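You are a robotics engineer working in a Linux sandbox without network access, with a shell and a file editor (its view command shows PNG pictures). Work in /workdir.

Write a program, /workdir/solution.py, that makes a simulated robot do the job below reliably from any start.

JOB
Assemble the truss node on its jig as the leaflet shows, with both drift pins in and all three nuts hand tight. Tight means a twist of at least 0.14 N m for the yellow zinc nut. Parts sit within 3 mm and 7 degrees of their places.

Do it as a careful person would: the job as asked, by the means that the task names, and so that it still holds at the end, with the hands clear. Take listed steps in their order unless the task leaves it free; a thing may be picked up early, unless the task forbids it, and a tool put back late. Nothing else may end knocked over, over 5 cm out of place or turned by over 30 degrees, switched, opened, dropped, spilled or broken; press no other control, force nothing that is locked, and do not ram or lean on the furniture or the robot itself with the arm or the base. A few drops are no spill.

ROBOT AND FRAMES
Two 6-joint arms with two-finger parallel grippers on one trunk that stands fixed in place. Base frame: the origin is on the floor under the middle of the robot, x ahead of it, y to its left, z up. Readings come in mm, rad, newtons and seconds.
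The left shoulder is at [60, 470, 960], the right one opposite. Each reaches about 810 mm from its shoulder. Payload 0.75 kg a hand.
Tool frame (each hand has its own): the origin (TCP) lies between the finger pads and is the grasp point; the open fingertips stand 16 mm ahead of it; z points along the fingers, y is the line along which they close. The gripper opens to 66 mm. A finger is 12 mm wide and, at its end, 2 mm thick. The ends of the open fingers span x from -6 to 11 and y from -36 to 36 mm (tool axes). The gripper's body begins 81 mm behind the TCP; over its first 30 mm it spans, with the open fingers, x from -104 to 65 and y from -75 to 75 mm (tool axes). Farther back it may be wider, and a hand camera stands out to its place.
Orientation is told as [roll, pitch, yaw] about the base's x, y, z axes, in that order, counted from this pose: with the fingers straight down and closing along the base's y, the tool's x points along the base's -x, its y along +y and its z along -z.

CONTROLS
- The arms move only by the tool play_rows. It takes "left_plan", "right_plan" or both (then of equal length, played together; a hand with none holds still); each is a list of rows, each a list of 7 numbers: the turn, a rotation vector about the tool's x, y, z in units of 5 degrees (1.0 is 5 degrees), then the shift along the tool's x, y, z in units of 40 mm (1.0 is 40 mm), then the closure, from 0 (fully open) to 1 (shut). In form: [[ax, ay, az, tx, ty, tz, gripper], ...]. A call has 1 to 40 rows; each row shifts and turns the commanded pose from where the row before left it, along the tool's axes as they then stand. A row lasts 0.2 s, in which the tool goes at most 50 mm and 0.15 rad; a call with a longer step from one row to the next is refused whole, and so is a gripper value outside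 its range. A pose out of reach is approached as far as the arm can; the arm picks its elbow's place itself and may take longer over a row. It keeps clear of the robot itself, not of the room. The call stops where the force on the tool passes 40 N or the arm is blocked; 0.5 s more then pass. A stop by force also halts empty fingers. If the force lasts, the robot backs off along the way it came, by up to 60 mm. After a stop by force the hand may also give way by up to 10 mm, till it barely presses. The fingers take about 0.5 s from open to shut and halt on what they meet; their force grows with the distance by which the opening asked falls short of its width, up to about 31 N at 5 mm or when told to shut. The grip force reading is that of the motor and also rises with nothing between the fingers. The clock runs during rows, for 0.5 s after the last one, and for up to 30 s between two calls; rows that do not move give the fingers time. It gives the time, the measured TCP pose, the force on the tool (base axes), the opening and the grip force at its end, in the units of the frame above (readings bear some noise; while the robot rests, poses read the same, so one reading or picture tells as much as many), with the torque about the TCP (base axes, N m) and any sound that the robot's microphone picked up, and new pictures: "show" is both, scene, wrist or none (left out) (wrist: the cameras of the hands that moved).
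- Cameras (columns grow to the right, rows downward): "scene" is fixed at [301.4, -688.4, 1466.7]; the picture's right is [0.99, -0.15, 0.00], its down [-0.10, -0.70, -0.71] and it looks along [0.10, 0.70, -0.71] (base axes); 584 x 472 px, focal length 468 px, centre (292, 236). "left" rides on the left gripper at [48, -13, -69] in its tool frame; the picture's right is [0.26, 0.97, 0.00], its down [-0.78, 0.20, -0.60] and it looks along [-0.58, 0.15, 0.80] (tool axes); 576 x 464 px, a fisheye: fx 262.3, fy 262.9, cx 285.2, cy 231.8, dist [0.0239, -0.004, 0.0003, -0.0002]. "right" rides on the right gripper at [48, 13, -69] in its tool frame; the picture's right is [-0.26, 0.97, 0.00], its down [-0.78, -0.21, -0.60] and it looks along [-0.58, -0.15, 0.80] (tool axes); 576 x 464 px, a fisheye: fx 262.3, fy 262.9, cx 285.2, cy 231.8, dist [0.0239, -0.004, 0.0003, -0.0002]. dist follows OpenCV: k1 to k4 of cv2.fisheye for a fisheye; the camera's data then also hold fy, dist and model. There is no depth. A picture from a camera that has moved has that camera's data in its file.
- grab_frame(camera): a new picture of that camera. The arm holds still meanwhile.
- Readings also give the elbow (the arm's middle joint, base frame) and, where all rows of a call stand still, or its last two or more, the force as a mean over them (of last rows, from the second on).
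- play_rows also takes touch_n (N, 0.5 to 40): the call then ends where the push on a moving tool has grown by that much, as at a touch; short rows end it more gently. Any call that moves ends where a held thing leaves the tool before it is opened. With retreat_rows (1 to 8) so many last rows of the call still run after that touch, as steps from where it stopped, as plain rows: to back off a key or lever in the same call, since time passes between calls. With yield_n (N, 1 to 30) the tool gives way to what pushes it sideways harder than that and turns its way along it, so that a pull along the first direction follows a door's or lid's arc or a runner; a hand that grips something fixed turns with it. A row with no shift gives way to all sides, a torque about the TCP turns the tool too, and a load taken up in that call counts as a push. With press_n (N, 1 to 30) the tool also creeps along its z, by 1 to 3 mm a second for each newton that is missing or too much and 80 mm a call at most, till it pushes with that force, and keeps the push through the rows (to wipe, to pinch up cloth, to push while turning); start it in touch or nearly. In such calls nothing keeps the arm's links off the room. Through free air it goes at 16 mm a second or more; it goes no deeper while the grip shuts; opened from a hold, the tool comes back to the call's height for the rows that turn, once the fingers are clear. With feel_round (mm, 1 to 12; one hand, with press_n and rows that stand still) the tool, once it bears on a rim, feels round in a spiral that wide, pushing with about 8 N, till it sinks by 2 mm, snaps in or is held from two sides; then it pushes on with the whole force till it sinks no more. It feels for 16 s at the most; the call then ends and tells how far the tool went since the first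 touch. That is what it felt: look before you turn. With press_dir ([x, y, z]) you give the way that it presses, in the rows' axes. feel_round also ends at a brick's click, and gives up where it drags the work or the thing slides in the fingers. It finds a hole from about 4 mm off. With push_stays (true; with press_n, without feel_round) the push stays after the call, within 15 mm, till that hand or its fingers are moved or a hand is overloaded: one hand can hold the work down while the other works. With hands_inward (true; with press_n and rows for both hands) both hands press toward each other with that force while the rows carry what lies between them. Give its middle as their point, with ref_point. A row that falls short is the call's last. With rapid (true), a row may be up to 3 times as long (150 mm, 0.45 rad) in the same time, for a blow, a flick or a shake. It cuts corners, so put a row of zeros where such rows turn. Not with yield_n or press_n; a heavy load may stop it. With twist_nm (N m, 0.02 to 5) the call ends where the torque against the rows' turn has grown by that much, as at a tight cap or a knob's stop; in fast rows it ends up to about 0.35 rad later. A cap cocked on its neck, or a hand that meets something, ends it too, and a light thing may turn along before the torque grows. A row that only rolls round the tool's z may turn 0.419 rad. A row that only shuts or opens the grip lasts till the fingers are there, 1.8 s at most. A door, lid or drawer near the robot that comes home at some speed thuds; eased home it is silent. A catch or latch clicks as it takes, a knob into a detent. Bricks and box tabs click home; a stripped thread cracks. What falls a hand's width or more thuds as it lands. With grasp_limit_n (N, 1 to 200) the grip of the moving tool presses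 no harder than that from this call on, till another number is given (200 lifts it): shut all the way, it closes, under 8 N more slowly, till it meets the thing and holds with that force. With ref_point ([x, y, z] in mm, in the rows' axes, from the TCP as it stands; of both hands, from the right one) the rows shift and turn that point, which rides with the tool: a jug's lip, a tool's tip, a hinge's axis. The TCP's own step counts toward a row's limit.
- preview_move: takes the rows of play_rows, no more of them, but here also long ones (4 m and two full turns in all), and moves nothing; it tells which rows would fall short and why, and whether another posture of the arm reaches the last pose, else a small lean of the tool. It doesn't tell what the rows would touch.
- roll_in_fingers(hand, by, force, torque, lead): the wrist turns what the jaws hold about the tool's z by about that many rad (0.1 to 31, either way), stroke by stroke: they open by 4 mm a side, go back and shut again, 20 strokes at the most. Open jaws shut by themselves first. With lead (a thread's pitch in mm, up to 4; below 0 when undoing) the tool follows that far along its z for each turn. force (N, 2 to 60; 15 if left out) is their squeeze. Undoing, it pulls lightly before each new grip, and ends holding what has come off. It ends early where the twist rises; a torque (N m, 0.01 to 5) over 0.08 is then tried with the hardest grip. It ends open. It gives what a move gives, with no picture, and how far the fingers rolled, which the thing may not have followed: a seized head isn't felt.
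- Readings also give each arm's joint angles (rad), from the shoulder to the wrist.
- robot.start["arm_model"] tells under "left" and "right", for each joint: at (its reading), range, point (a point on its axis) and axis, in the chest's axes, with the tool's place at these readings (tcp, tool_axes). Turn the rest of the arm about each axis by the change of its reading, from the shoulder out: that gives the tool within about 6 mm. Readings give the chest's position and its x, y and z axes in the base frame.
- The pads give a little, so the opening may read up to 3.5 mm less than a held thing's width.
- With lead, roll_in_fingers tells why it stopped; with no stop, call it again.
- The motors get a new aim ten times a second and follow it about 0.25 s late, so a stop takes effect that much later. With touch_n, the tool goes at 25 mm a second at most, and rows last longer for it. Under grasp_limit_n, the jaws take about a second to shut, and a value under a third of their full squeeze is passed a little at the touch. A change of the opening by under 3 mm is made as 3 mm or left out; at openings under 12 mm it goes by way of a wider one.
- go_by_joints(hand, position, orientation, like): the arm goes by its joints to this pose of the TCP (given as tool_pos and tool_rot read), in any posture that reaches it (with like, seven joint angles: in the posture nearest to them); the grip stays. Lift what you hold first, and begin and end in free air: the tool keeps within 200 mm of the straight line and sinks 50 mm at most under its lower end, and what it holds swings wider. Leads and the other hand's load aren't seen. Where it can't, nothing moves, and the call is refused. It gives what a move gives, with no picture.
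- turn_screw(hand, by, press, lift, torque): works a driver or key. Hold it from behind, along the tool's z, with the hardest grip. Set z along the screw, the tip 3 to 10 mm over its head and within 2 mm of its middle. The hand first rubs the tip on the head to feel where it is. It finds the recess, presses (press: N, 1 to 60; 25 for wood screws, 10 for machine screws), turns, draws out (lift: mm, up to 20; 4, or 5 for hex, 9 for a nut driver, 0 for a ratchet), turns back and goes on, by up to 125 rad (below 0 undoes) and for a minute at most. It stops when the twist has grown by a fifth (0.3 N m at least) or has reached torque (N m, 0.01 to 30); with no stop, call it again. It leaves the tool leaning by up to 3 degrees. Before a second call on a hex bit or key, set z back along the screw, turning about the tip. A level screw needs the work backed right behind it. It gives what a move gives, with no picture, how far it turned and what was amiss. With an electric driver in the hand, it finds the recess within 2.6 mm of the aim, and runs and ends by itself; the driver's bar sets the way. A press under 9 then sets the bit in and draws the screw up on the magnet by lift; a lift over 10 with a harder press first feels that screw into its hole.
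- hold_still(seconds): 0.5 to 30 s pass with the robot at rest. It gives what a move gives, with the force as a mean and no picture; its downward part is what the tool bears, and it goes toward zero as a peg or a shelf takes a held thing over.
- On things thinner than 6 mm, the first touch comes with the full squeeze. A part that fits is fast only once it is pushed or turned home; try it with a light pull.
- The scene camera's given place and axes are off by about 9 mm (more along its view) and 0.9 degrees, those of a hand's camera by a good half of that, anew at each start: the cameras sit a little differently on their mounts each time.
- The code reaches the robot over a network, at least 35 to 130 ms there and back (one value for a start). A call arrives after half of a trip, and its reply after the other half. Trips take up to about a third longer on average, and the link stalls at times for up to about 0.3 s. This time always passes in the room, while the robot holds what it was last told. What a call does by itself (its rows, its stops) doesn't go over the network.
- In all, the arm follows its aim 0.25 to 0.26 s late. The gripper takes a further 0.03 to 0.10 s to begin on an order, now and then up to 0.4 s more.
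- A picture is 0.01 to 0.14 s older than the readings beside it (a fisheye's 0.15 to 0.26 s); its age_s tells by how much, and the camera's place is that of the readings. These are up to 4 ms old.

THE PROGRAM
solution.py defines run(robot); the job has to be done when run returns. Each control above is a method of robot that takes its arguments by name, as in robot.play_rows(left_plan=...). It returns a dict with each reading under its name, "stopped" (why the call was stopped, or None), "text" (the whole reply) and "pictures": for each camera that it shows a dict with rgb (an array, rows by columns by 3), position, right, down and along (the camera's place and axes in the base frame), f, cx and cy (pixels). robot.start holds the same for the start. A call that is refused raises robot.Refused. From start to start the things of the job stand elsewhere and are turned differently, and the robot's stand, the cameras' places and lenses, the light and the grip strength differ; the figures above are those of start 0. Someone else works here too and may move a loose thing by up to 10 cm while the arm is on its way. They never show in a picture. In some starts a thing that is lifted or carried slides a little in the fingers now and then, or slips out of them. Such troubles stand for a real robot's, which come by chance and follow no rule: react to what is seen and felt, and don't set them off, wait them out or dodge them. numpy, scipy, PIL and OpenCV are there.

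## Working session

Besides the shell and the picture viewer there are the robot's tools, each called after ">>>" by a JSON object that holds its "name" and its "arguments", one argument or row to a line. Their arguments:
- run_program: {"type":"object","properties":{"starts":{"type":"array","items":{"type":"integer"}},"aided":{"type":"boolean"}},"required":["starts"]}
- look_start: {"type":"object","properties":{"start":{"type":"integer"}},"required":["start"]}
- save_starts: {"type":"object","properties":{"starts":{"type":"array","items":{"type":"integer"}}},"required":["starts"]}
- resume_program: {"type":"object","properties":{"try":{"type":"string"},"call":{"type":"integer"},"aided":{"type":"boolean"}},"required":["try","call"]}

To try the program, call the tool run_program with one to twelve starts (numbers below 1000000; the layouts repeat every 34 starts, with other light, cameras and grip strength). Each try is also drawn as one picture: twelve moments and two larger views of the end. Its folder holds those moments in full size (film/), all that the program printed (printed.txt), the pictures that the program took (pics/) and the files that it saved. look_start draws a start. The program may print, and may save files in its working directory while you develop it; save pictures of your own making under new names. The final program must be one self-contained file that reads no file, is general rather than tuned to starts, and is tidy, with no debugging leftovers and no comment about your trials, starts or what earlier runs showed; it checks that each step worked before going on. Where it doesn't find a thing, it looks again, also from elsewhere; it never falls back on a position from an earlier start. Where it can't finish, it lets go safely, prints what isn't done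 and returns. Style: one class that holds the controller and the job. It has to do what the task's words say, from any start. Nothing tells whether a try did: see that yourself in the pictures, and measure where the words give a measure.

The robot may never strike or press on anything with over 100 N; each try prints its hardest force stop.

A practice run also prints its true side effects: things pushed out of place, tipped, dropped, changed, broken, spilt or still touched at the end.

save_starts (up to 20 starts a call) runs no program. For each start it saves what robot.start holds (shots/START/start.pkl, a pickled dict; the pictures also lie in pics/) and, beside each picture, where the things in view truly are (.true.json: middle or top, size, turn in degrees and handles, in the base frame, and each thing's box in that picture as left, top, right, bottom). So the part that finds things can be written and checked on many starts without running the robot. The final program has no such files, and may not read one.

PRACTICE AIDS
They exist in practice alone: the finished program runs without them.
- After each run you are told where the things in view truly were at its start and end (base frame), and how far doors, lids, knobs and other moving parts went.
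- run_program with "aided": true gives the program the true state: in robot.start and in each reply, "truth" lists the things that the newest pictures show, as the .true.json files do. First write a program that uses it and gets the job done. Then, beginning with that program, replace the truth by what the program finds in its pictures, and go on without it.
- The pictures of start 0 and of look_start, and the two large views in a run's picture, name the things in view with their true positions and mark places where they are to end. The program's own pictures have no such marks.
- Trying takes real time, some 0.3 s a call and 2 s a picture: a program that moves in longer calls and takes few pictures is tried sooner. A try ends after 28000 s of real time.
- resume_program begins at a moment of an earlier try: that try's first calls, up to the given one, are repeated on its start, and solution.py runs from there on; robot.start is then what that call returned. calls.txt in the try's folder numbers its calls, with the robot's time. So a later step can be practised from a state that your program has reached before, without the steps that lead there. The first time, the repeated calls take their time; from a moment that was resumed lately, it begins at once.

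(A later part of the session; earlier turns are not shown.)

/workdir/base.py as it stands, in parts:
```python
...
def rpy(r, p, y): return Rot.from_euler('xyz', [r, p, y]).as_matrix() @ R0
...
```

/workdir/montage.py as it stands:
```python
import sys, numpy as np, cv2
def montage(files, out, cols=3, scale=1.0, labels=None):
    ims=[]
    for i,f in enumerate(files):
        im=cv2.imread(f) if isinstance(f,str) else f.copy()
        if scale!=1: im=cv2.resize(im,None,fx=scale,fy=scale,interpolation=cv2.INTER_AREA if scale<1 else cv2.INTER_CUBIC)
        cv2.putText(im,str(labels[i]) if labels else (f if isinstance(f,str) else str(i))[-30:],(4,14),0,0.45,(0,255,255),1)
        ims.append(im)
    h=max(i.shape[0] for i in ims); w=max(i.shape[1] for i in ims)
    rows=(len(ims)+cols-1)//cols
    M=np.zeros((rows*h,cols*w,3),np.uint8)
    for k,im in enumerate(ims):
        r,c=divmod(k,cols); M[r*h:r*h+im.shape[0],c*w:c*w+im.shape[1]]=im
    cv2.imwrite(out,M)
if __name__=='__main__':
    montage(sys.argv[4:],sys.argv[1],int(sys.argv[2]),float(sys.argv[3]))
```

```bash
cd /workdir; cat > kin.py <<'E'
import numpy as np
from scipy.spatial.transform import Rotation as Rot
def Rz(a): c,s=np.cos(a),np.sin(a); return np.array([[c,-s,0],[s,c,0],[0,0,1.]])
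def Ry(a): c,s=np.cos(a),np.sin(a); return np.array([[c,0,s],[0,1.,0],[-s,0,c]])
UP=np.array([59.5,0,300.]); FO=300.; HA=199.72
def fk(h,q,jac=False):
    s=1 if h=='left' else -1
    sh=np.array([60,470*s,960.]); R1=Rz(-s*q[0]); R2=R1@Ry(q[1]); el=sh+R2@UP; R3=R2@Ry(q[2]); wr=el+R3[:,2]*FO
    R4=R3@Rz(-s*q[3]); R5=R4@Ry(q[4]); R=R5@Rz(-s*q[5]); p=wr+R[:,2]*HA
    if not jac: return p,R
    A=np.array([[0,0,-s],R1[:,1],R1[:,1],-s*R3[:,2],R4[:,1],-s*R5[:,2]]); O=np.array([sh,sh,el,wr,wr,wr])
    return p,R,np.vstack([np.cross(A,p-O).T,A.T])
def ik(h,p,R,near):
    s=1 if h=='left' else -1
    w=p-R[:,2]*HA-[60,470*s,960.]; q0=-s*np.arctan2(w[1],w[0]); r=np.hypot(w[0],w[1]); D=np.linalg.norm(w); a=np.linalg.norm(UP); off=np.arctan2(UP[0],UP[2])
    c=(D*D-a*a-FO*FO)/(2*a*FO)
    b=np.arccos(np.clip(c,-1,1)); q2=b+off
    q1=np.arctan2(r,w[2])-np.arctan2(FO*np.sin(b),a+FO*np.cos(b))-off
    M=(Rz(-s*q0)@Ry(q1+q2)).T@R
    q4=np.arccos(np.clip(M[2,2],-1,1)); q3=-s*np.arctan2(M[1,2],M[0,2]); q5=-s*np.arctan2(M[2,1],-M[2,0])
    return np.array([q0,q1,q2,q3,q4,q5])
def q6(o,h): return np.delete(np.array(o[h+'_joint angles']),2)
E
cat > tmp/fk2.py <<'E'
import pickle
from base import *
from kin import *
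np.set_printoptions(precision=3,suppress=True,linewidth=200)
L=pickle.load(open('runs/006_start0/log.pkl','rb'))
for h in ['left','right']:
    E=[];E2=[]
    for n,k,o,c in L:
        if 't' not in o: continue
        p,R=fk(h,q6(o,h)); E.append(np.r_[p-o[h+'_tool_pos'],Rot.from_matrix(R@rpy(*o[h+'_tool_rot']).T).as_rotvec()*1000])
        E2.append((ik(h,np.array(o[h+'_tool_pos']),rpy(*o[h+'_tool_rot']),0)-q6(o,h))*1000)
    print(h,np.mean(E,0),np.std(E,0),np.median(np.abs(E2),0))
h='right'
prev=None
for n,k,o,c in L[-70:][:50]:
    qc=ik(h,*c[h],0); q=ik(h,np.array(o[h+'_tool_pos']),rpy(*o[h+'_tool_rot']),0)
    p,R,J=fk(h,q,True); tau=J.T@np.r_[np.array(o[h+'_contact_force'])/1000,o[h+'_ft_torque']]
    if prev is not None: print(len(k['right_plan']),'dq',((q-prev)*1000).round().astype(int),'lag',((qc-q)*1000).round().astype(int),'tau',tau.round(2))
    prev=q
E
python3 tmp/fk2.py
```

```text
left [-0.006 -0.121  0.091 -0.892  0.215 -1.031] [0.312 0.26  0.32  1.194 0.906 1.083] [0.44  0.969 1.595 0.644 1.581 0.8  ]
right [-0.032  0.024  0.075 -0.451  0.372  0.264] [0.27  0.233 0.283 0.97  1.142 1.037] [   0.618    0.56     0.802 3143.57   237.295 3144.199]
1 dq [  16   33   44 -162   98  142] lag [  300   202  -979  3131   787 -1857] tau [ 0.44 -0.81 -0.99 -0.07  0.36  0.02]
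3 dq [   2  127  -63  116   60 -149] lag [  279   129  -903  2993   695 -1765] tau [-0.47  0.02  1.18  0.11 -0.35 -0.03]
3 dq [ 132  -57   -1  464   24 -314] lag [  161   231 -1027  2463   821 -1384] tau [ 0.11  0.68 -0.83 -0.12 -0.08 -0.03]
1 dq [ -98  -36    1 -423  -93  360] lag [  229   212  -957  2939   801 -1755] tau [ 0.37  1.03 -0.26 -0.03 -0.08  0.05]
4 dq [ -2   6 -18  48 -58 -53] lag [  220   226  -946  2941   867 -1736] tau [-0.15 -0.17  1.06  0.03 -0.21 -0.02]
4 dq [ -91   -3   -2 5870    2  302] lag [  290   172  -872 -2941   802 -2085] tau [-0.31  1.63  1.62  0.07 -0.74  0.06]
4 dq [  5  -1 -17  79 -57 -63] lag [  274   188  -863 -2975   887 -2043] tau [ 0.29  0.72  1.17  0.   -0.37  0.05]
1 dq [   92    18    35 -5967   103  -221] lag [  238   207  -955  2945   824 -1728] tau [-0.26 -0.9  -1.04 -0.01  0.45 -0.04]
4 dq [-106 -102    2 5601  -92  567] lag [  299   232  -909 -2625   862 -2366] tau [-0.09  0.22 -1.18  0.08  0.38  0.03]
1 dq [   71    84    -8 -5591    39  -614] lag [  247   215  -934  2947   885 -1713] tau [ 0.05 -0.09  1.07 -0.02 -0.38 -0.03]
4 dq [  1 -63  20 -82 -50  77] lag [  249   249  -967  3047   954 -1800] tau [ 0.3   0.58 -0.95 -0.02  0.27  0.03]
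3 dq [ 108   59   -2  370  121 -240] lag [  167   264 -1036  2617   866 -1486] tau [-0.26  0.1   0.95  0.03 -0.21 -0.06]
1 dq [ -92  -52   11 -244 -104  164] lag [  245   247  -980  2919   951 -1685] tau [ 0.19  0.46 -0.73 -0.02  0.17  0.03]
4 dq [  0   2   0   8   3 -27] lag [  242   253  -981  2906   944 -1681] tau [ 0.02 -0.57  0.47  0.03 -0.16  0.03]
3 dq [ -67   33    0 5932  116  236] lag [  313   183  -908 -3089   730 -1930] tau [ 0.29 -1.19 -1.33 -0.04  0.57  0.02]
4 dq [   49     6   -28 -5901  -117  -292] lag [  244   220  -931  2887   934 -1657] tau [-0.19  0.12  1.37  0.01 -0.38 -0.04]
3 dq [  80  -38    7  210    9 -147] lag [  181   285 -1015  2648   967 -1484] tau [ 0.28 -0.18 -1.58 -0.09  0.33  0.01]
2 dq [-105   42  -23 5712  -10  481] lag [  253   209  -892 -3031   860 -2006] tau [ 0.28 -0.05  1.13 -0.   -0.41  0.04]
4 dq [   59    54    40 -6027   125  -200] lag [  257   176  -953  2964   770 -1734] tau [-0.2  -0.9  -1.01 -0.02  0.42 -0.06]
4 dq [-31 -56   3  57 -57 -52] lag [  265   201  -952  2888   877 -1655] tau [ 0.21  1.   -0.43 -0.1  -0.01 -0.07]
3 dq [ -50   -9    0 5977   -1  256] lag [  303   183  -919 -3093   813 -1920] tau [ 0.17  0.84 -0.13  0.04 -0.16  0.08]
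2 dq [   37    75    19 -6094   126  -256] lag [  311   139  -936  2978   697 -1723] tau [-0.19 -1.25 -1.45 -0.01  0.66 -0.04]
3 dq [ 68 -75  -1 179 -90 -64] lag [  224   233 -1014  2798   842 -1619] tau [ 0.36  1.08  0.71 -0.05 -0.43 -0.  ]
1 dq [ -61   41  -11 -242   18  265] lag [  277   174  -938  3062   751 -1819] tau [ 0.14 -0.27  0.97 -0.01 -0.29  0.01]
3 dq [  87  -83   -1  425 -116 -441] lag [  192   281 -1039  2678   979 -1493] tau [ 0.18  0.69 -0.31 -0.08  0.02 -0.05]
4 dq [-103   56    2 -320  118  236] lag [  292   186  -934  2924   795 -1692] tau [ 0.06 -0.87 -0.42  0.01  0.24  0.03]
2 dq [ 69  -7  -2 129 -92 -99] lag [  221   231 -1000  2880   910 -1666] tau [ 0.04  1.62  1.56  0.03 -0.65 -0.  ]
4 dq [13  9  0 10 62 68] lag [  223   229 -1000  2831   843 -1631] tau [-0.34 -0.54 -0.13  0.09  0.14  0.04]
1 dq [-104   -5   -6 -173  -16   23] lag [  296   180  -917  2974   836 -1735] tau [ 0.19  1.63  1.36  0.01 -0.65  0.04]
3 dq [  28  -51   -2   46 -110   28] lag [  262   239  -959  2998   982 -1745] tau [ 0.26  1.48  1.44  0.04 -0.62  0.06]
1 dq [   9   21    0   65   71 -134] lag [  269   229  -956  2897   910 -1663] tau [-0.35 -0.56 -0.54 -0.01  0.26 -0.06]
2 dq [-17  -3   6 -36 -23 118] lag [  284   210  -943  2954   938 -1689] tau [ 0.4   0.4  -0.66 -0.02  0.17  0.06]
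4 dq [ 42  32  22 -44 141  17] lag [  272   199  -976  2927   750 -1716] tau [-0.11 -1.27 -1.35  0.07  0.57  0.08]
4 dq [ -34    1  -12 6086  -49  221] lag [  283   194  -947 -3117   759 -1908] tau [ 0.11  0.12  1.02  0.01 -0.28  0.04]
4 dq [   18     2   -21 -6155   -60  -137] lag [  258   210  -948  3068   852 -1827] tau [ 0.    0.42  1.35  0.04 -0.43  0.03]
4 dq [  17   15  -14  155   13 -150] lag [  238   212  -947  2895   863 -1681] tau [-0.32 -0.05  1.21  0.07 -0.38 -0.01]
3 dq [ 17   0   9  43  13 -18] lag [  236   206  -965  2847   862 -1636] tau [ 0.04  0.76 -0.43 -0.04 -0.07 -0.02]
4 dq [ -60   -7   10 -242   -5  199] lag [  291   177  -925  3101   829 -1831] tau [ 0.43  0.42 -0.99 -0.03  0.21  0.06]
1 dq [  5  -1  -1 -21  -5  22] lag [  275   191  -937  3123   819 -1867] tau [ 0.06  1.06  0.96  0.03 -0.41  0.04]
4 dq [  1  -5   1  49  -7 -55] lag [  285   192  -945  3079   859 -1813] tau [-0.2   0.94 -0.37 -0.05  0.02 -0.09]
2 dq [ 11 -11   1   3  13   3] lag [  272   205  -952  3049   832 -1811] tau [ 0.18  0.46 -0.75  0.01  0.08  0.06]
4 dq [ 20   1 -13 111 -18 -81] lag [  241   224  -955  2942   860 -1733] tau [-0.05  0.39  1.02 -0.01 -0.32 -0.04]
4 dq [-23  10   5 -92  44  84] lag [  274   197  -929  3023   799 -1781] tau [ 0.05 -1.03 -1.19  0.02  0.46  0.04]
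1 dq [ 33  15  -1  77  -9 -53] lag [  242   206  -952  2956   806 -1744] tau [-0.16 -0.11  0.95  0.04 -0.3  -0.01]
1 dq [ -4 -26  -1  43 -61 -38] lag [  230   222  -961  2940   900 -1720] tau [ 0.09  1.72  1.73  0.04 -0.75  0.03]
2 dq [  -5   -4   -3 -124  -16   87] lag [  236   226  -960  3077   893 -1844] tau [-0.08  1.18  1.09  0.03 -0.51  0.02]
1 dq [-10   6  -3 -36  17  33] lag [  245   214  -936  3106   859 -1866] tau [ 0.02 -0.15  1.22  0.04 -0.43  0.04]
1 dq [-16  -2   0  28   4 -10] lag [  265   207  -933  3067   876 -1818] tau [ 0.23  0.67 -0.43 -0.08 -0.03 -0.05]
1 dq [-12   0   5 -74  16  10] lag [  280   196  -923  3130   842 -1877] tau [ 0.08  0.35 -0.92  0.02  0.17  0.04]
```

```bash
cd /workdir
cat > base.py <<'E'
import pickle, time
from kin import *
R0 = np.diag([-1.0, 1.0, -1.0])
def rpy(r, p, y): return Rot.from_euler('xyz', [r, p, y]).as_matrix() @ R0
def radial(h, p, tilt=0, spin=0):
    a = np.arctan2(p[1] - (470 if h == 'left' else -470), p[0] - 60)
    return Rz(a) @ Ry(-np.radians(tilt)) @ Rz(np.radians(spin)) @ R0
class X:
    def __init__(s, robot):
        s.r = robot; s.last = robot.start; s.log = [('start', {}, robot.start, {})]; s.grip = {'left': 0, 'right': 0}; s.cmd = {}
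    def call(s, name, **k):
        o = getattr(s.r, name)(**k)
        s.log.append((name, k, o, dict(s.cmd)))
        if 'left_tool_pos' in o: s.last = o
        return o
    def pose(s, h): return np.array(s.last[h + '_tool_pos']), rpy(*s.last[h + '_tool_rot'])
    def jump(s, h, p, R):
        s.cmd[h] = ik(h, np.array(p, float), R, 0)
        return s.call('go_by_joints', hand=h, position=[float(v) for v in p], orientation=list(Rot.from_matrix(R @ R0).as_euler('xyz')))
    def rows(s, h, qs):
        out = []; p0, Ra = fk(h, s.cmd[h])
        for q in qs:
            p, R = fk(h, q)
            out.append(list(Rot.from_matrix(Ra.T @ R).as_rotvec() / np.radians(5)) + list(Ra.T @ (p - p0) / 40) + [s.grip[h]])
            p0, Ra = p, R
        s.cmd[h] = qs[-1]
        return out
    def play(s, h, qs, **k):
        o = s.call('play_rows', **{h + '_plan': s.rows(h, qs)}, **k)
        if o['stopped'] or 'out of reach' in o['text']: print(h, qs[-1].round(2), o['stopped'], [l[50:] for l in o['text'].split('\n') if 'reach' in l])
        return o
    def joint(s, h, q, grip=None, wait=0, **k):
        if grip is not None: s.grip[h] = grip
        q0 = s.cmd[h]; d = np.abs(q - q0); n = int(max(1, np.ceil(d.sum() / 0.14), np.ceil(d[:3].sum() / 0.07)))
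        qs = [q0 + (q - q0) * (i + 1) / n for i in range(n)] + [q] * wait
        for i in range(0, len(qs), 40): o = s.play(h, qs[i:i + 40], **k)
        return o
    def move(s, h, p, R, **k):
        q = ik(h, np.array(p, float), R, 0)
        if q[1] > 1.19 or q[2] < 0.3 or abs(q[5]) > 3 or q[4] > 2.15 or abs(q[3]) > 2: print('skip', p, q.round(2)); return
        return s.joint(h, q, **k)
    def look(s, h): return s.call('grab_frame', camera=h)
    def save(s): pickle.dump(s.log, open('log.pkl', 'wb'))
E
cat > mk.sh <<'E'
#!/bin/bash
cat "$@" | grep -v '^from kin import\|^from base import' > solution.py
E
chmod +x mk.sh; cat > tmp/e.py <<'E'
def run(robot):
    x = X(robot); L, Rr = 'left', 'right'
    def view(h, p, tilt=0, spin=0, **k):
        if x.move(h, p, radial(h, p, tilt, spin), wait=2, **k): x.look(h)
    x.jump(Rr, [330, -400, 950], rpy(0, 0, 0)); x.jump(L, [400, 200, 950], rpy(0, 0, 0))
    for p, t, sp in [([450, 100, 930], 0, 50), ([440, 0, 920], 15, 50), ([400, 100, 870], 0, 0), ([430, 30, 850], 10, 50), ([440, -30, 835], 20, 0), ([470, -60, 840], 35, 0),
                     ([500, 140, 820], 0, 0), ([520, 140, 810], 15, 0), ([530, 40, 820], 25, 20), ([540, 0, 820], 35, 0), ([470, 120, 860], 0, 130), ([400, 100, 860], 0, -70), ([380, 170, 850], 0, -30), ([360, 100, 860], -10, 50), ([420, 100, 880], 0, -130)]:
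        view(L, p, t, sp)
    for p, t, sp in [([520, 300, 860], 0, 0), ([590, 280, 805], 0, 0), ([600, 280, 805], 30, 0), ([580, 260, 815], 0, 90), ([570, 300, 815], 0, -70), ([400, 340, 860], 0, 0), ([400, 340, 805], 0, 0), ([330, 350, 820], 0, 0), ([380, 340, 820], 0, 90)]:
        view(L, p, t, sp)
    x.move(L, [500, 200, 900], rpy(0, 0, 0))
    for g in [0, 0.3, 0.55, 0.72, 1]:
        x.move(L, [620, 150, 900], rpy(0, -0.7, -0.3), grip=g, wait=5); x.look(L)
    x.move(L, [350, 400, 950], rpy(0, 0, 0), grip=0)
    for p, t, sp in [([420, -100, 930], 0, -50), ([440, -30, 850], 10, -50), ([480, -60, 830], 15, 0), ([500, -120, 815], 0, 0), ([440, 40, 835], 25, 0), ([420, -150, 870], 0, 50), ([400, -330, 880], 0, 0),
                     ([388, -327, 795], 0, 0), ([420, -300, 870], 0, 0), ([420, -300, 830], 35, 0), ([420, -300, 880], 0, 0), ([470, -295, 875], 0, -70), ([580, -190, 880], 10, 0), ([590, -190, 800], 10, 0)]:
        view(Rr, p, t, sp)
    x.move(Rr, [500, -200, 900], rpy(0, 0, 0))
    for g in [0, 0.3, 0.55, 0.72, 1]:
        x.move(Rr, [620, -150, 900], rpy(0, -0.7, 0.3), grip=g, wait=5); x.look(Rr)
    x.move(Rr, [400, -200, 950], rpy(0, 0, 0), grip=0)
    x.move(Rr, [400, -120, 980], rpy(0, -0.8, 1.57))
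    for yaw in [0, -0.78, -1.57, -2.35, 0.78, 1.57]:
        x.move(L, [400, 130, 880], rpy(0, 0, yaw), wait=2); x.look(Rr)
    x.move(Rr, [400, -300, 950], rpy(0, 0, 0))
    rng = np.random.default_rng(0)
    for h, c, t in [(L, [440, 60, 870], 10), (Rr, [400, -250, 900], 0)]:
        q = ik(h, np.array(c), radial(h, c, t), 0)
        for i in range(70):
            x.joint(h, q + rng.normal(0, 0.02 if i < 35 else 0.01, 6), wait=int(rng.integers(0, 4)))
    x.save()
E
./mk.sh kin.py base.py tmp/e.py
```

```text
(no output)
```

>>> {"name": "run_program", "arguments": {
  "starts": [0]
}}

```text
start 0: the program ran to its end; ended at 389 s after 254 calls; force stops 0; side effects: none; picture: runs/007_start0/film.png
truly, at the start (base frame, mm): long flat brace middle [318.0, 353.0, 765.0], turned -98.0 degrees; short flat brace middle [402.0, 341.0, 765.0], turned -98.0 degrees; tube strut middle [624.0, 260.0, 757.0], turned 4.0 degrees; drift pin middle [476.0, -295.0, 792.0], turned -95.0 degrees; drift pin middle [469.0, -374.0, 792.0], turned -95.0 degrees; large washer middle [393.0, -269.0, 759.0], turned -95.0 degrees; large washer middle [388.0, -327.0, 759.0], turned -95.0 degrees; large washer middle [383.0, -384.0, 759.0], turned -95.0 degrees; yellow zinc nut middle [495.0, -41.0, 757.0], turned -89.0 degrees; yellow zinc nut middle [626.0, -175.0, 745.0], turned -173.0 degrees; yellow zinc nut middle [529.0, -93.0, 757.0], turned 176.0 degrees; brace rest middle [402.0, 341.0, 750.0], turned -98.0 degrees; fixings holder middle [390.0, -327.0, 760.0], turned -95.0 degrees
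truly, at the end (base frame, mm): long flat brace middle [318.0, 353.0, 765.0], turned -98.0 degrees; short flat brace middle [402.0, 341.0, 765.0], turned -98.0 degrees; tube strut middle [637.0, 260.0, 757.0], turned 3.0 degrees; drift pin middle [476.0, -295.0, 792.0], turned -95.0 degrees; drift pin middle [469.0, -374.0, 792.0], turned -95.0 degrees; large washer middle [393.0, -269.0, 759.0], turned -95.0 degrees; large washer middle [388.0, -327.0, 759.0], turned -95.0 degrees; large washer middle [383.0, -384.0, 759.0], turned -95.0 degrees; yellow zinc nut middle [626.0, -175.0, 745.0], turned -173.0 degrees; yellow zinc nut middle [529.0, -93.0, 757.0], turned 176.0 degrees; fixings holder middle [390.0, -327.0, 760.0], turned -95.0 degrees; brace rest middle [402.0, 341.0, 750.0], turned -98.0 degrees; truss node leaflet middle [776.0, 18.0, 873.0], turned -88.0 degrees
skip [420, -300, 830] [ 0.44  0.2   2.36 -3.14  0.02  3.14]
```

```bash
cd /workdir; cat > tmp/fr.py <<'E'
import pickle
from base import *
np.set_printoptions(precision=3,suppress=True,linewidth=200)
L=pickle.load(open('runs/007_start0/log.pkl','rb'))
for h,seg in [('left',L[-140:-70]),('right',L[-70:])]:
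    Q=[];C=[];T=[];N=[]
    for n,k,o,c in seg:
        q=ik(h,np.array(o[h+'_tool_pos']),rpy(*o[h+'_tool_rot']),0); q=q6(o,h)
        p,R,J=fk(h,q,True); T.append(J.T@np.r_[np.array(o[h+'_contact_force'])/1000,o[h+'_ft_torque']]); Q.append(q); C.append(c[h]); N.append(len(k[h+'_plan']))
    Q,C,T=map(np.array,(Q,C,T)); lag=(C-Q)[1:]*1000; dq=np.diff(Q,axis=0)*1000; T=T[1:]
    print(h)
    for j in range(6):
        up=dq[:,j]>3; dn=dq[:,j]<-3; st=np.abs(dq[:,j])<=1.1
        k=np.polyfit(lag[:,j]/1000,T[:,j],1)
        print(j,'up %.1f+-%.1f (%d)  dn %.1f+-%.1f (%d) stuck [%.1f %.1f] (%d)'%(lag[up,j].mean(),lag[up,j].std(),up.sum(),lag[dn,j].mean(),lag[dn,j].std(),dn.sum(),lag[st,j].min(initial=0),lag[st,j].max(initial=0),st.sum()),'K',k,'res',np.std(T[:,j]-np.polyval(k,lag[:,j]/1000)).round(3))
    if h=='left':
        for i in range(36,60): print(N[i+1],dq[i].round().astype(int),lag[i].round(1))
h='left'
for n,k,o,c in L[3:50]:
    if n=='play_rows' and h+'_plan' in k: print(c[h].round(2),((c[h]-q6(o,h))*1000).round(1))
E
python3 tmp/fr.py
```

```text
left
0 up 0.4+-1.6 (28)  dn -1.9+-1.8 (33) stuck [-3.6 1.5] (5) K [-18.998  -0.002] res 0.307
1 up -8.0+-3.9 (10)  dn -39.8+-3.1 (11) stuck [-39.8 0.0] (38) K [-30.933  -0.558] res 0.706
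2 up -10.3+-5.8 (24)  dn -18.7+-4.1 (18) stuck [-19.9 0.5] (20) K [-96.585  -1.55 ] res 1.098
3 up 3.6+-3.0 (25)  dn 0.3+-2.2 (24) stuck [-6.2 6.1] (6) K [-5.909  0.007] res 0.105
4 up 7.7+-3.8 (27)  dn 4.0+-5.3 (28) stuck [-2.4 14.6] (6) K [-8.45  -0.241] res 0.861
5 up 1.5+-3.1 (28)  dn -1.5+-3.5 (32) stuck [-1.1 0.0] (1) K [-1.883 -0.005] res 0.025
3 [ 5  0  7 24 13  6] [ -0.1 -17.2 -10.7   7.6  12.7  -0.8]
4 [ 32   0   0 -10   5  15] [ -3.1 -29.  -18.1   2.    5.3  -1.3]
3 [-19   0   4   2 -16   5] [ -1.6 -17.3 -16.5  -0.4  13.4   6.5]
2 [-13   0  -2  -7  16  -7] [ -3.7 -30.3 -18.5   1.5   5.6  -2.3]
4 [  0  -1  -4  28   9 -13] [  1.5 -39.  -12.1   4.6   7.1  -4.8]
1 [ -7   0   6 -23 -13 -11] [ -3.  -34.5 -10.1   0.3   2.2   1.1]
4 [ 11   0   0  -3 -21  11] [  3.9 -28.5 -12.   -2.3   1.3   4.2]
2 [-12   0   0  12  13 -16] [  0.6 -34.8 -16.2  -1.7   6.    4.7]
4 [ 19  -2   0 -11  21   3] [ -0.1 -32.4  -4.2  -0.9  -0.3   3.4]
3 [  0   0   0   7 -39  11] [  0.7 -10.8  -3.5   0.6  -2.    7.6]
4 [-5  0  0 -3 30  3] [ -4.1 -29.1  -9.3   2.1   3.   -2.6]
1 [10  0  0 -2  0  5] [ -0.3 -33.8   0.5   1.8  -2.4  -5.9]
2 [ -3   0   0 -10   2   6] [ -2.9 -19.3 -15.4  -1.    6.7   0.6]
3 [-9  0  0  8  0 -4] [ -1.8 -18.6 -13.6   2.7   0.8  -2.1]
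1 [ 5  0  0 -5  0 -8] [  0.8 -25.1  -6.3   3.6   6.9  -7.7]
1 [ 2  0 -2  9 12 -4] [  4.2 -39.8 -18.2   0.4   6.3   9.8]
1 [-19   0   0  10  -4  -3] [ -2.9 -24.7  -8.    4.9   1.9  -5.3]
3 [ 33  -2   3   4 -17   3] [ -1.4 -24.7 -19.6  -1.3  12.2   3.3]
1 [-11   0  -3   0  10   4] [ -2.2 -10.9 -21.6   4.   12.2  -0.8]
3 [-19   0   0 -19  -8   6] [  0.2 -30.5  -6.6  -3.5   3.    5.1]
3 [ 2  0 19 -7 -7  4] [  2.4 -13.4 -13.2  -0.9  11.7   2.4]
3 [ 12   0   0  -2  -6 -16] [  1.5 -18.5 -15.2   1.1   8.9   0.3]
4 [-12   0  -9   2  -1  11] [ -1.6 -25.7 -27.6   3.8  14.6   1.7]
4 [14  0  0  3 15  0] [  0.3 -25.6 -19.9   1.2  15.   -1.1]
right
0 up 4.1+-1.4 (24)  dn 0.2+-1.5 (24) stuck [-2.4 6.4] (20) K [-16.499   0.048] res 0.201
1 up -4.2+-2.5 (12)  dn -29.8+-2.3 (11) stuck [-30.9 0.0] (36) K [-33.883  -0.394] res 0.579
2 up -2.7+-3.7 (18)  dn -17.9+-4.1 (16) stuck [-19.7 1.4] (26) K [-141.952   -1.451] res 0.634
3 up 2.9+-2.2 (27)  dn -3.8+-2.2 (25) stuck [-5.0 1.3] (8) K [-12.676  -0.002] res 0.096
4 up 3.1+-3.7 (22)  dn -0.7+-4.2 (27) stuck [-2.1 10.1] (10) K [ 3.574 -0.084] res 0.691
5 up 5.2+-2.6 (23)  dn -0.5+-2.4 (26) stuck [-1.9 8.6] (7) K [-2.352  0.002] res 0.033
[ 0.76  0.7   0.95 -0.    1.5   0.87] [  3.1  -0.  -24.2  -2.   10.8   3.7]
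[0.89 0.78 0.85 0.   1.25 0.87] [ -1.1 -11.   -9.4  -2.   -7.8   3.7]
[ 0.83  0.61  1.31 -0.    1.22 -0.  ] [ -1.4 -36.8  -1.6  -0.   -0.1  -0. ]
[0.87 0.78 1.08 0.   1.11 0.87] [  4.6  -7.5 -14.3  -2.   -5.2   3.7]
[ 0.92  0.89  0.95 -0.    0.95  0.  ] [  4.9  -5.1 -18.3   2.   -4.    0. ]
[ 0.91  0.9   1.    0.    0.63 -0.  ] [ -2.6 -11.6   4.5  -2.   -8.2  -0. ]
[ 0.64  0.85  1.04 -0.    1.25  0.  ] [ -0.5 -40.7  -6.5  -0.    3.8  -3. ]
[ 0.62  0.75  1.3  -0.    0.84  0.  ] [ -4.7 -40.2   2.6   5.  -12.6  -3. ]
[0.74 0.89 1.03 0.   0.79 0.35] [  3.   -5.  -20.9   0.   -0.9   2.1]
[ 0.77  0.94  1.    0.    0.6  -0.  ] [  1.9 -10.5  -6.8   5.   -7.1  -9. ]
[ 0.71  0.76  1.08 -0.    1.31  2.27] [ -0.4 -37.1  -4.8  -0.    7.5   4.9]
[ 0.83  0.62  1.32 -0.    1.2  -1.22] [  3.6 -32.   -7.9   2.    3.4  -3.7]
[ 0.75  0.44  1.67 -0.    1.02 -0.52] [ -2.8 -33.2   0.3   2.   -0.5   1.4]
[0.89 0.66 1.27 0.   1.39 0.87] [  4.5  -7.8 -12.    0.    2.    6.7]
[ 0.8   0.65  1.21 -0.    1.29 -2.27] [  1.1 -18.5 -15.2   2.    4.3   0.1]
[ 0.35  0.58  1.39 -0.    1.17  0.  ] [ -0.  -38.8  -2.6   2.    4.    3. ]
[ 0.34  0.93  0.94 -0.    1.28 -0.  ] [ -4.8 -12.7 -11.8   3.    4.1   2. ]
[ 0.34  0.67  1.55 -0.    0.4   0.  ] [  1.3 -40.4   1.2  -7.   -7.7  10. ]
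[ 0.38  0.91  0.95 -0.    1.29  1.57] [  1.8  -5.7 -20.7   2.   14.   -0.2]
[ 0.32  0.81  1.13 -0.    1.2  -1.22] [ -3.2 -40.8  -5.7   3.    6.1  -1.7]
[ 0.37  0.22  1.99 -0.    0.93  0.  ] [  2.2 -29.6  -4.5   3.    7.7  -2. ]
[ 0.37  0.34  2.04 -0.    0.76  0.  ] [ 0.2 -9.2  0.1  3.   0.7 -3. ]
[ 0.42  0.14  2.3  -0.    0.7   0.  ] [  1.2 -30.7   3.    3.    7.3  -3. ]
[ 0.39  0.26  2.1  -0.    0.77  1.57] [ -3.1  -7.5 -10.4   2.    4.5   4.8]
```

```bash
cd /workdir
python3 - <<'E'
import pickle,cv2
from montage import montage
L=pickle.load(open('runs/007_start0/log.pkl','rb'))
V=[];last=None
for n,k,o,c in L:
    if 't' in o: last=o
    if n=='grab_frame':
        h=k['camera']; V.append(dict(h=h,pic=o['pictures'][h],o={a:b for a,b in last.items() if a!='pictures'}))
pickle.dump(V,open('tmp/V7.pkl','wb')); print(len(V))
ims=[v['pic']['rgb'][...,::-1].copy() for v in V]
montage(ims[:15],'tmp/a.png',5,0.68,list(range(15)))
idx=[16,17,18,19,21,22,36,37,39,41,25,28]
montage([ims[i] for i in idx],'tmp/b.png',3,1,idx)
E
```

```text
53
```

View /workdir/tmp/a.png

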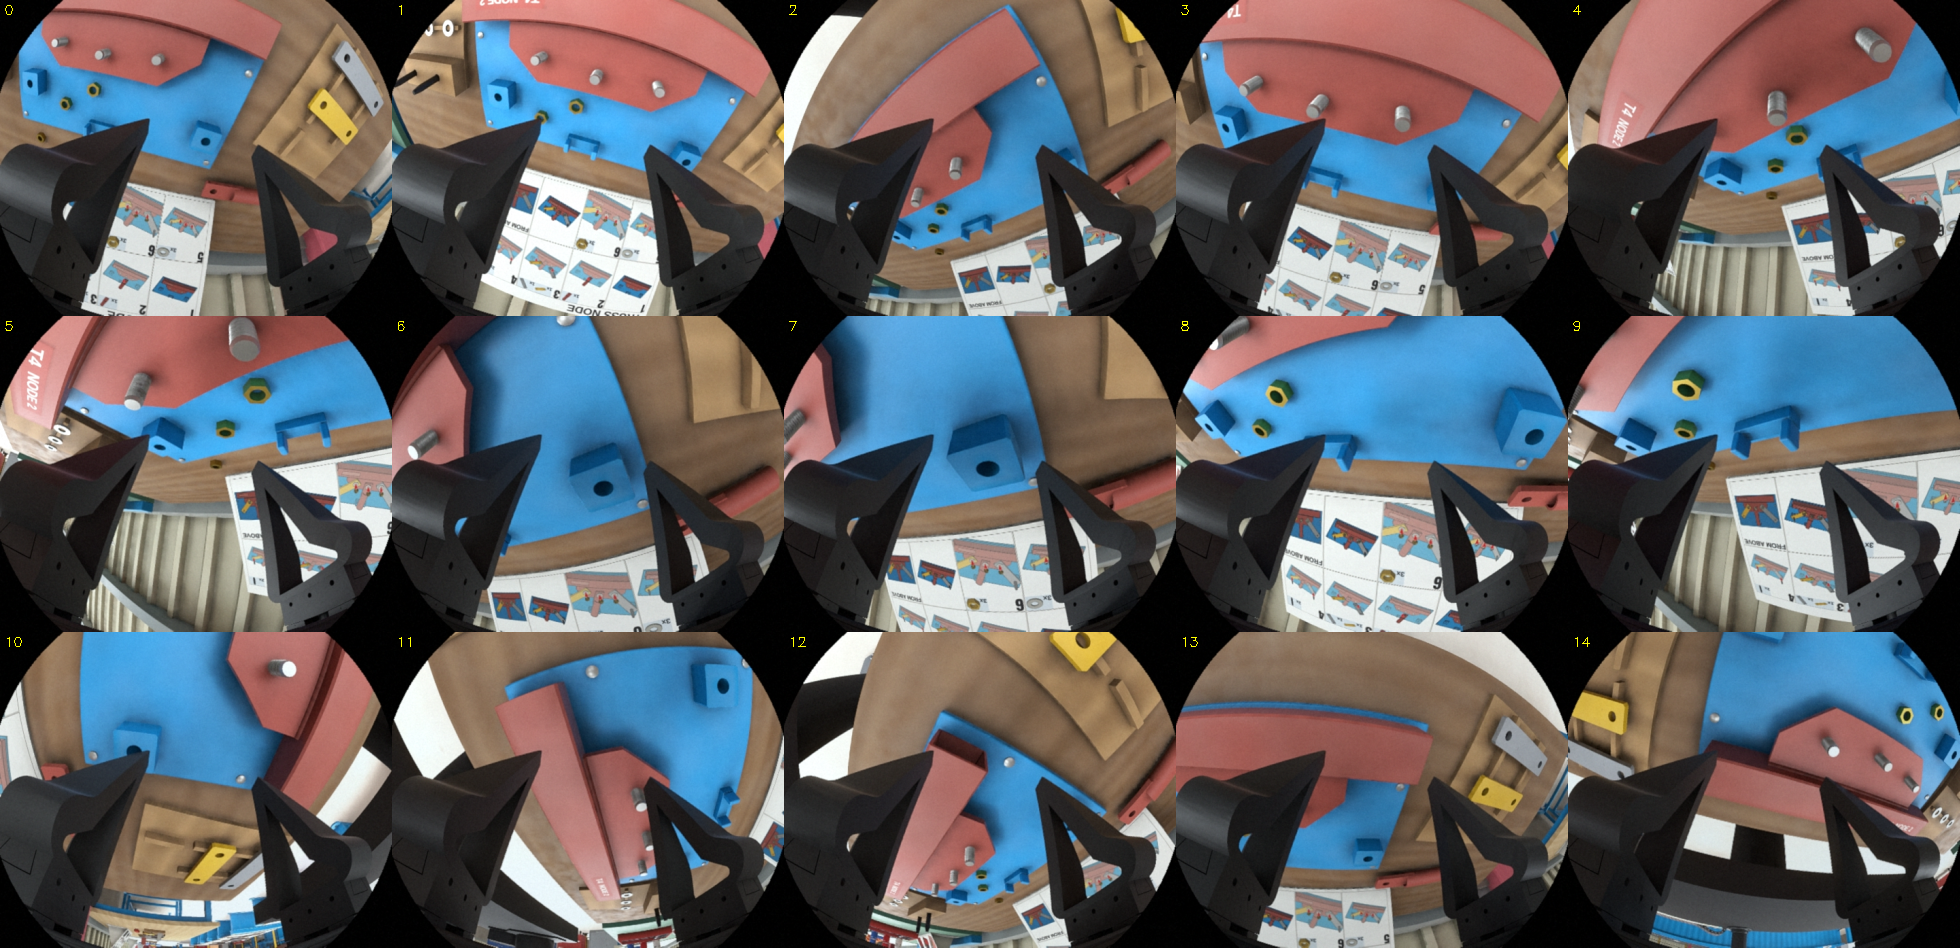

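View /workdir/tmp/b.png

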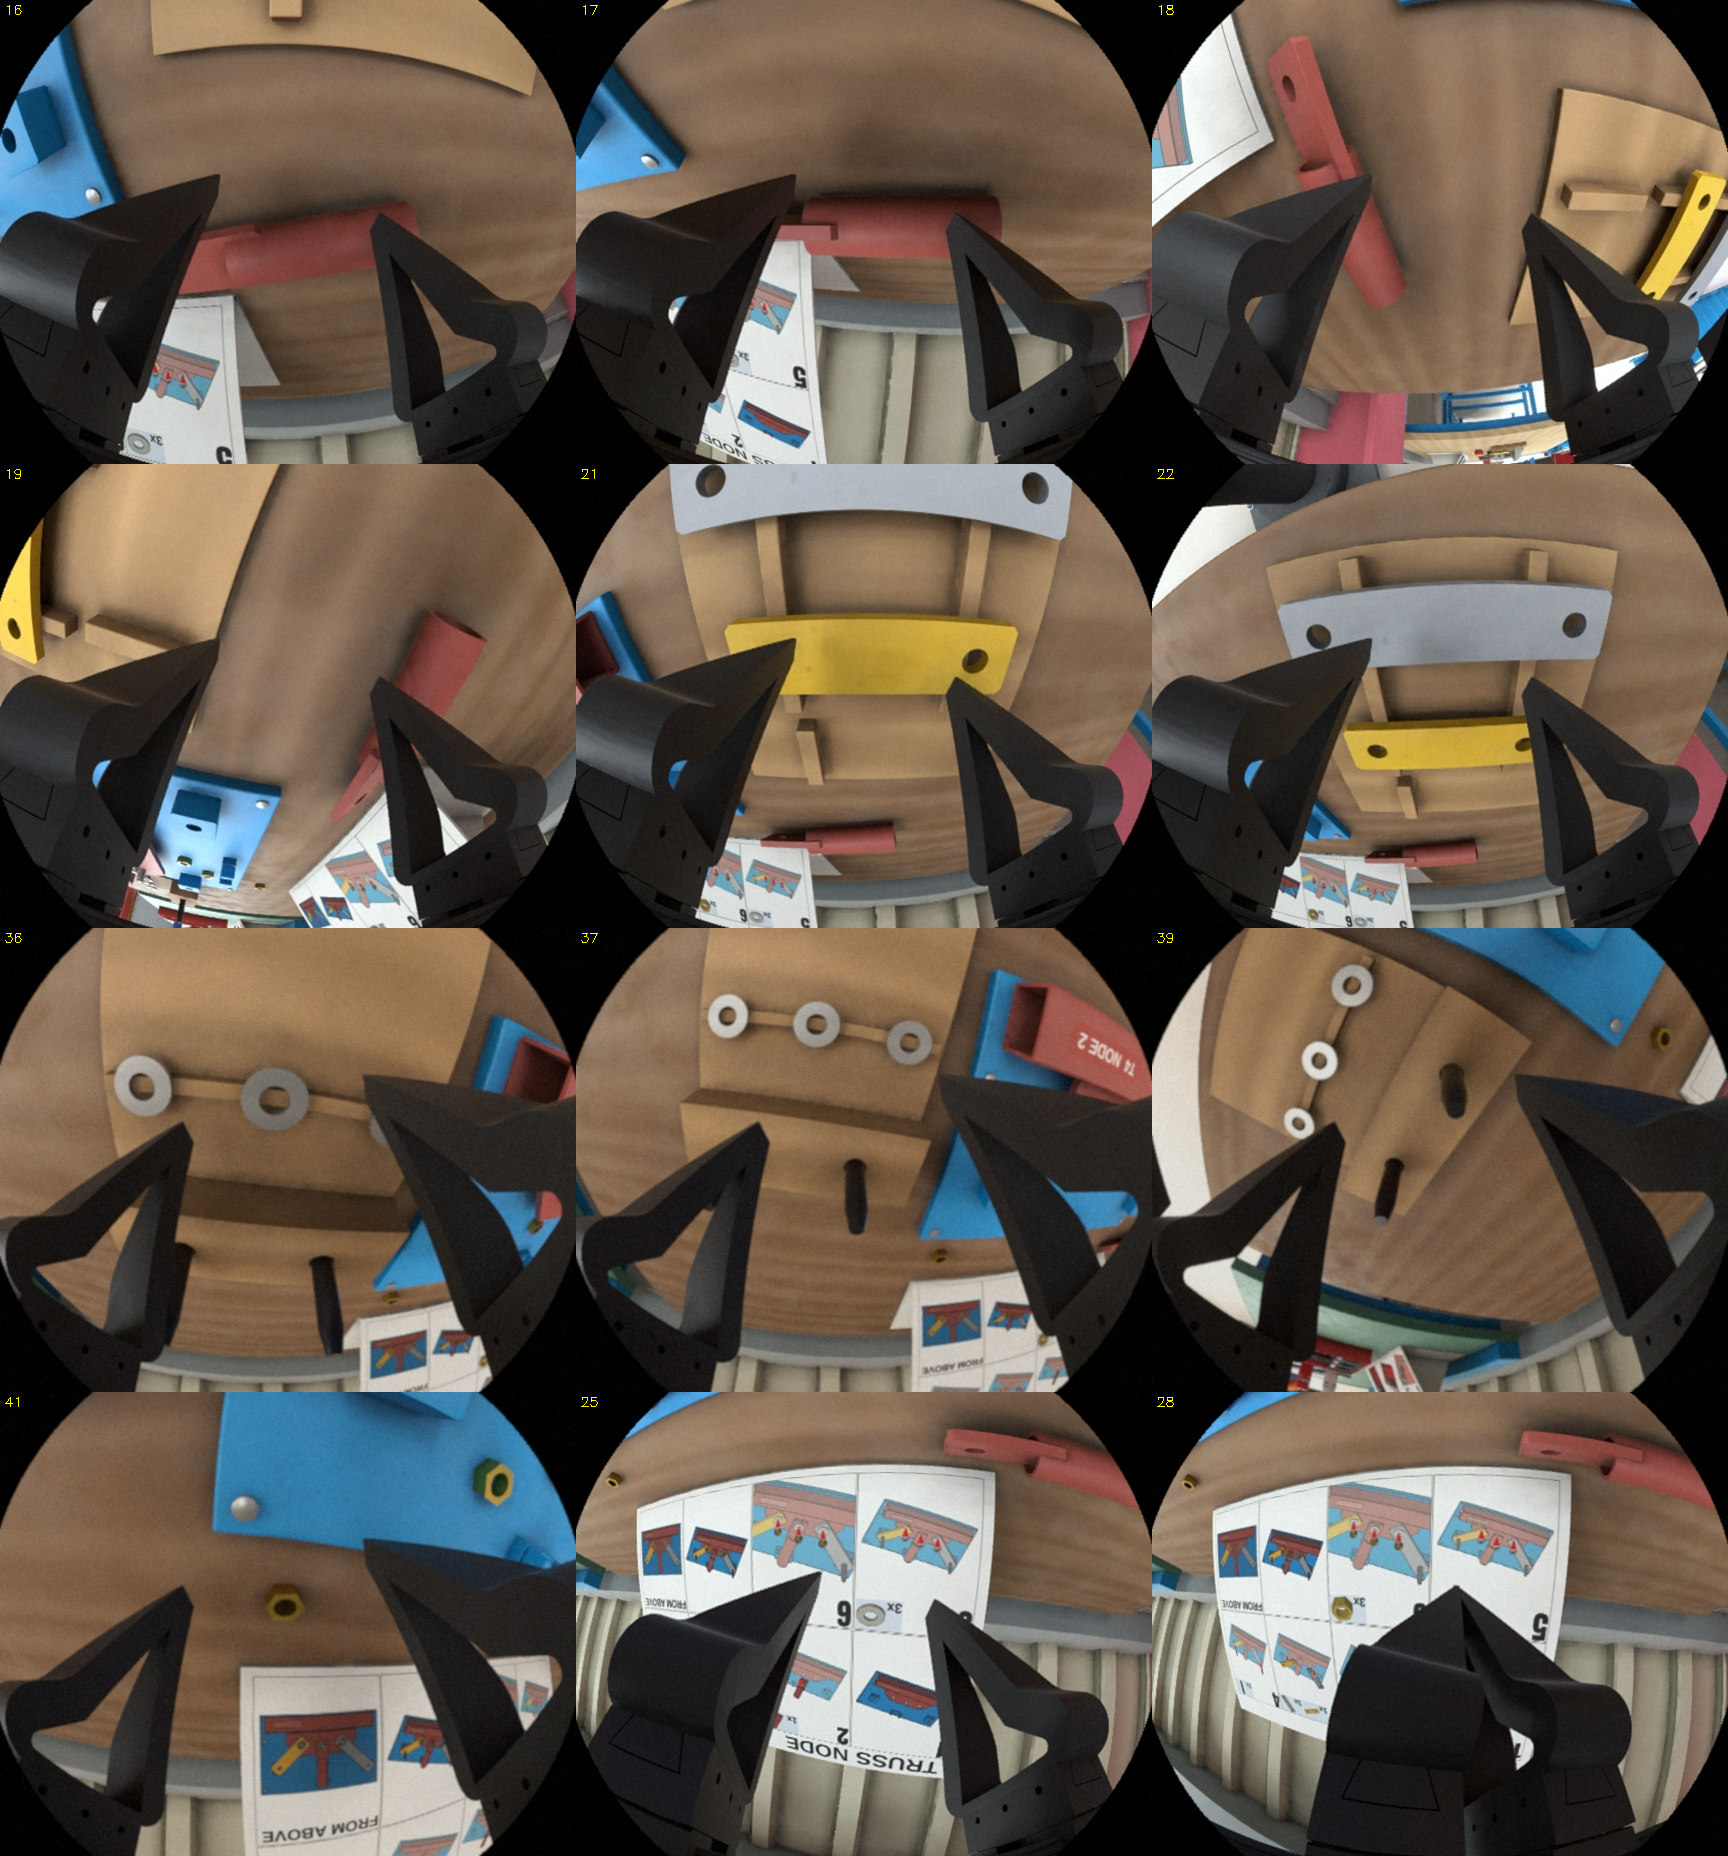

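```bash
cd /workdir; python3 - <<'E'
import pickle,cv2,numpy as np
from montage import montage
V=pickle.load(open('tmp/V7.pkl','rb'))
ims=[v['pic']['rgb'][...,::-1].copy() for v in V]
g=lambda im:(255*(im/255.)**0.55).astype('u1')
montage([g(cv2.rotate(ims[i],cv2.ROTATE_180))[100:,80:500] for i in range(47,53)],'tmp/a.png',3,1.45,list(range(47,53)))
montage([g(ims[i][160:330,170:430]) for i in (24,26,27,28)],'tmp/b.png',2,3.4,[V[i]['o']['left_width'] for i in (24,26,27,28)])
print([V[i]['o']['left_width'] for i in range(24,29)])
E
```

```text
[66.1, 46.1, 29.9, 18.0, 0.0]
```

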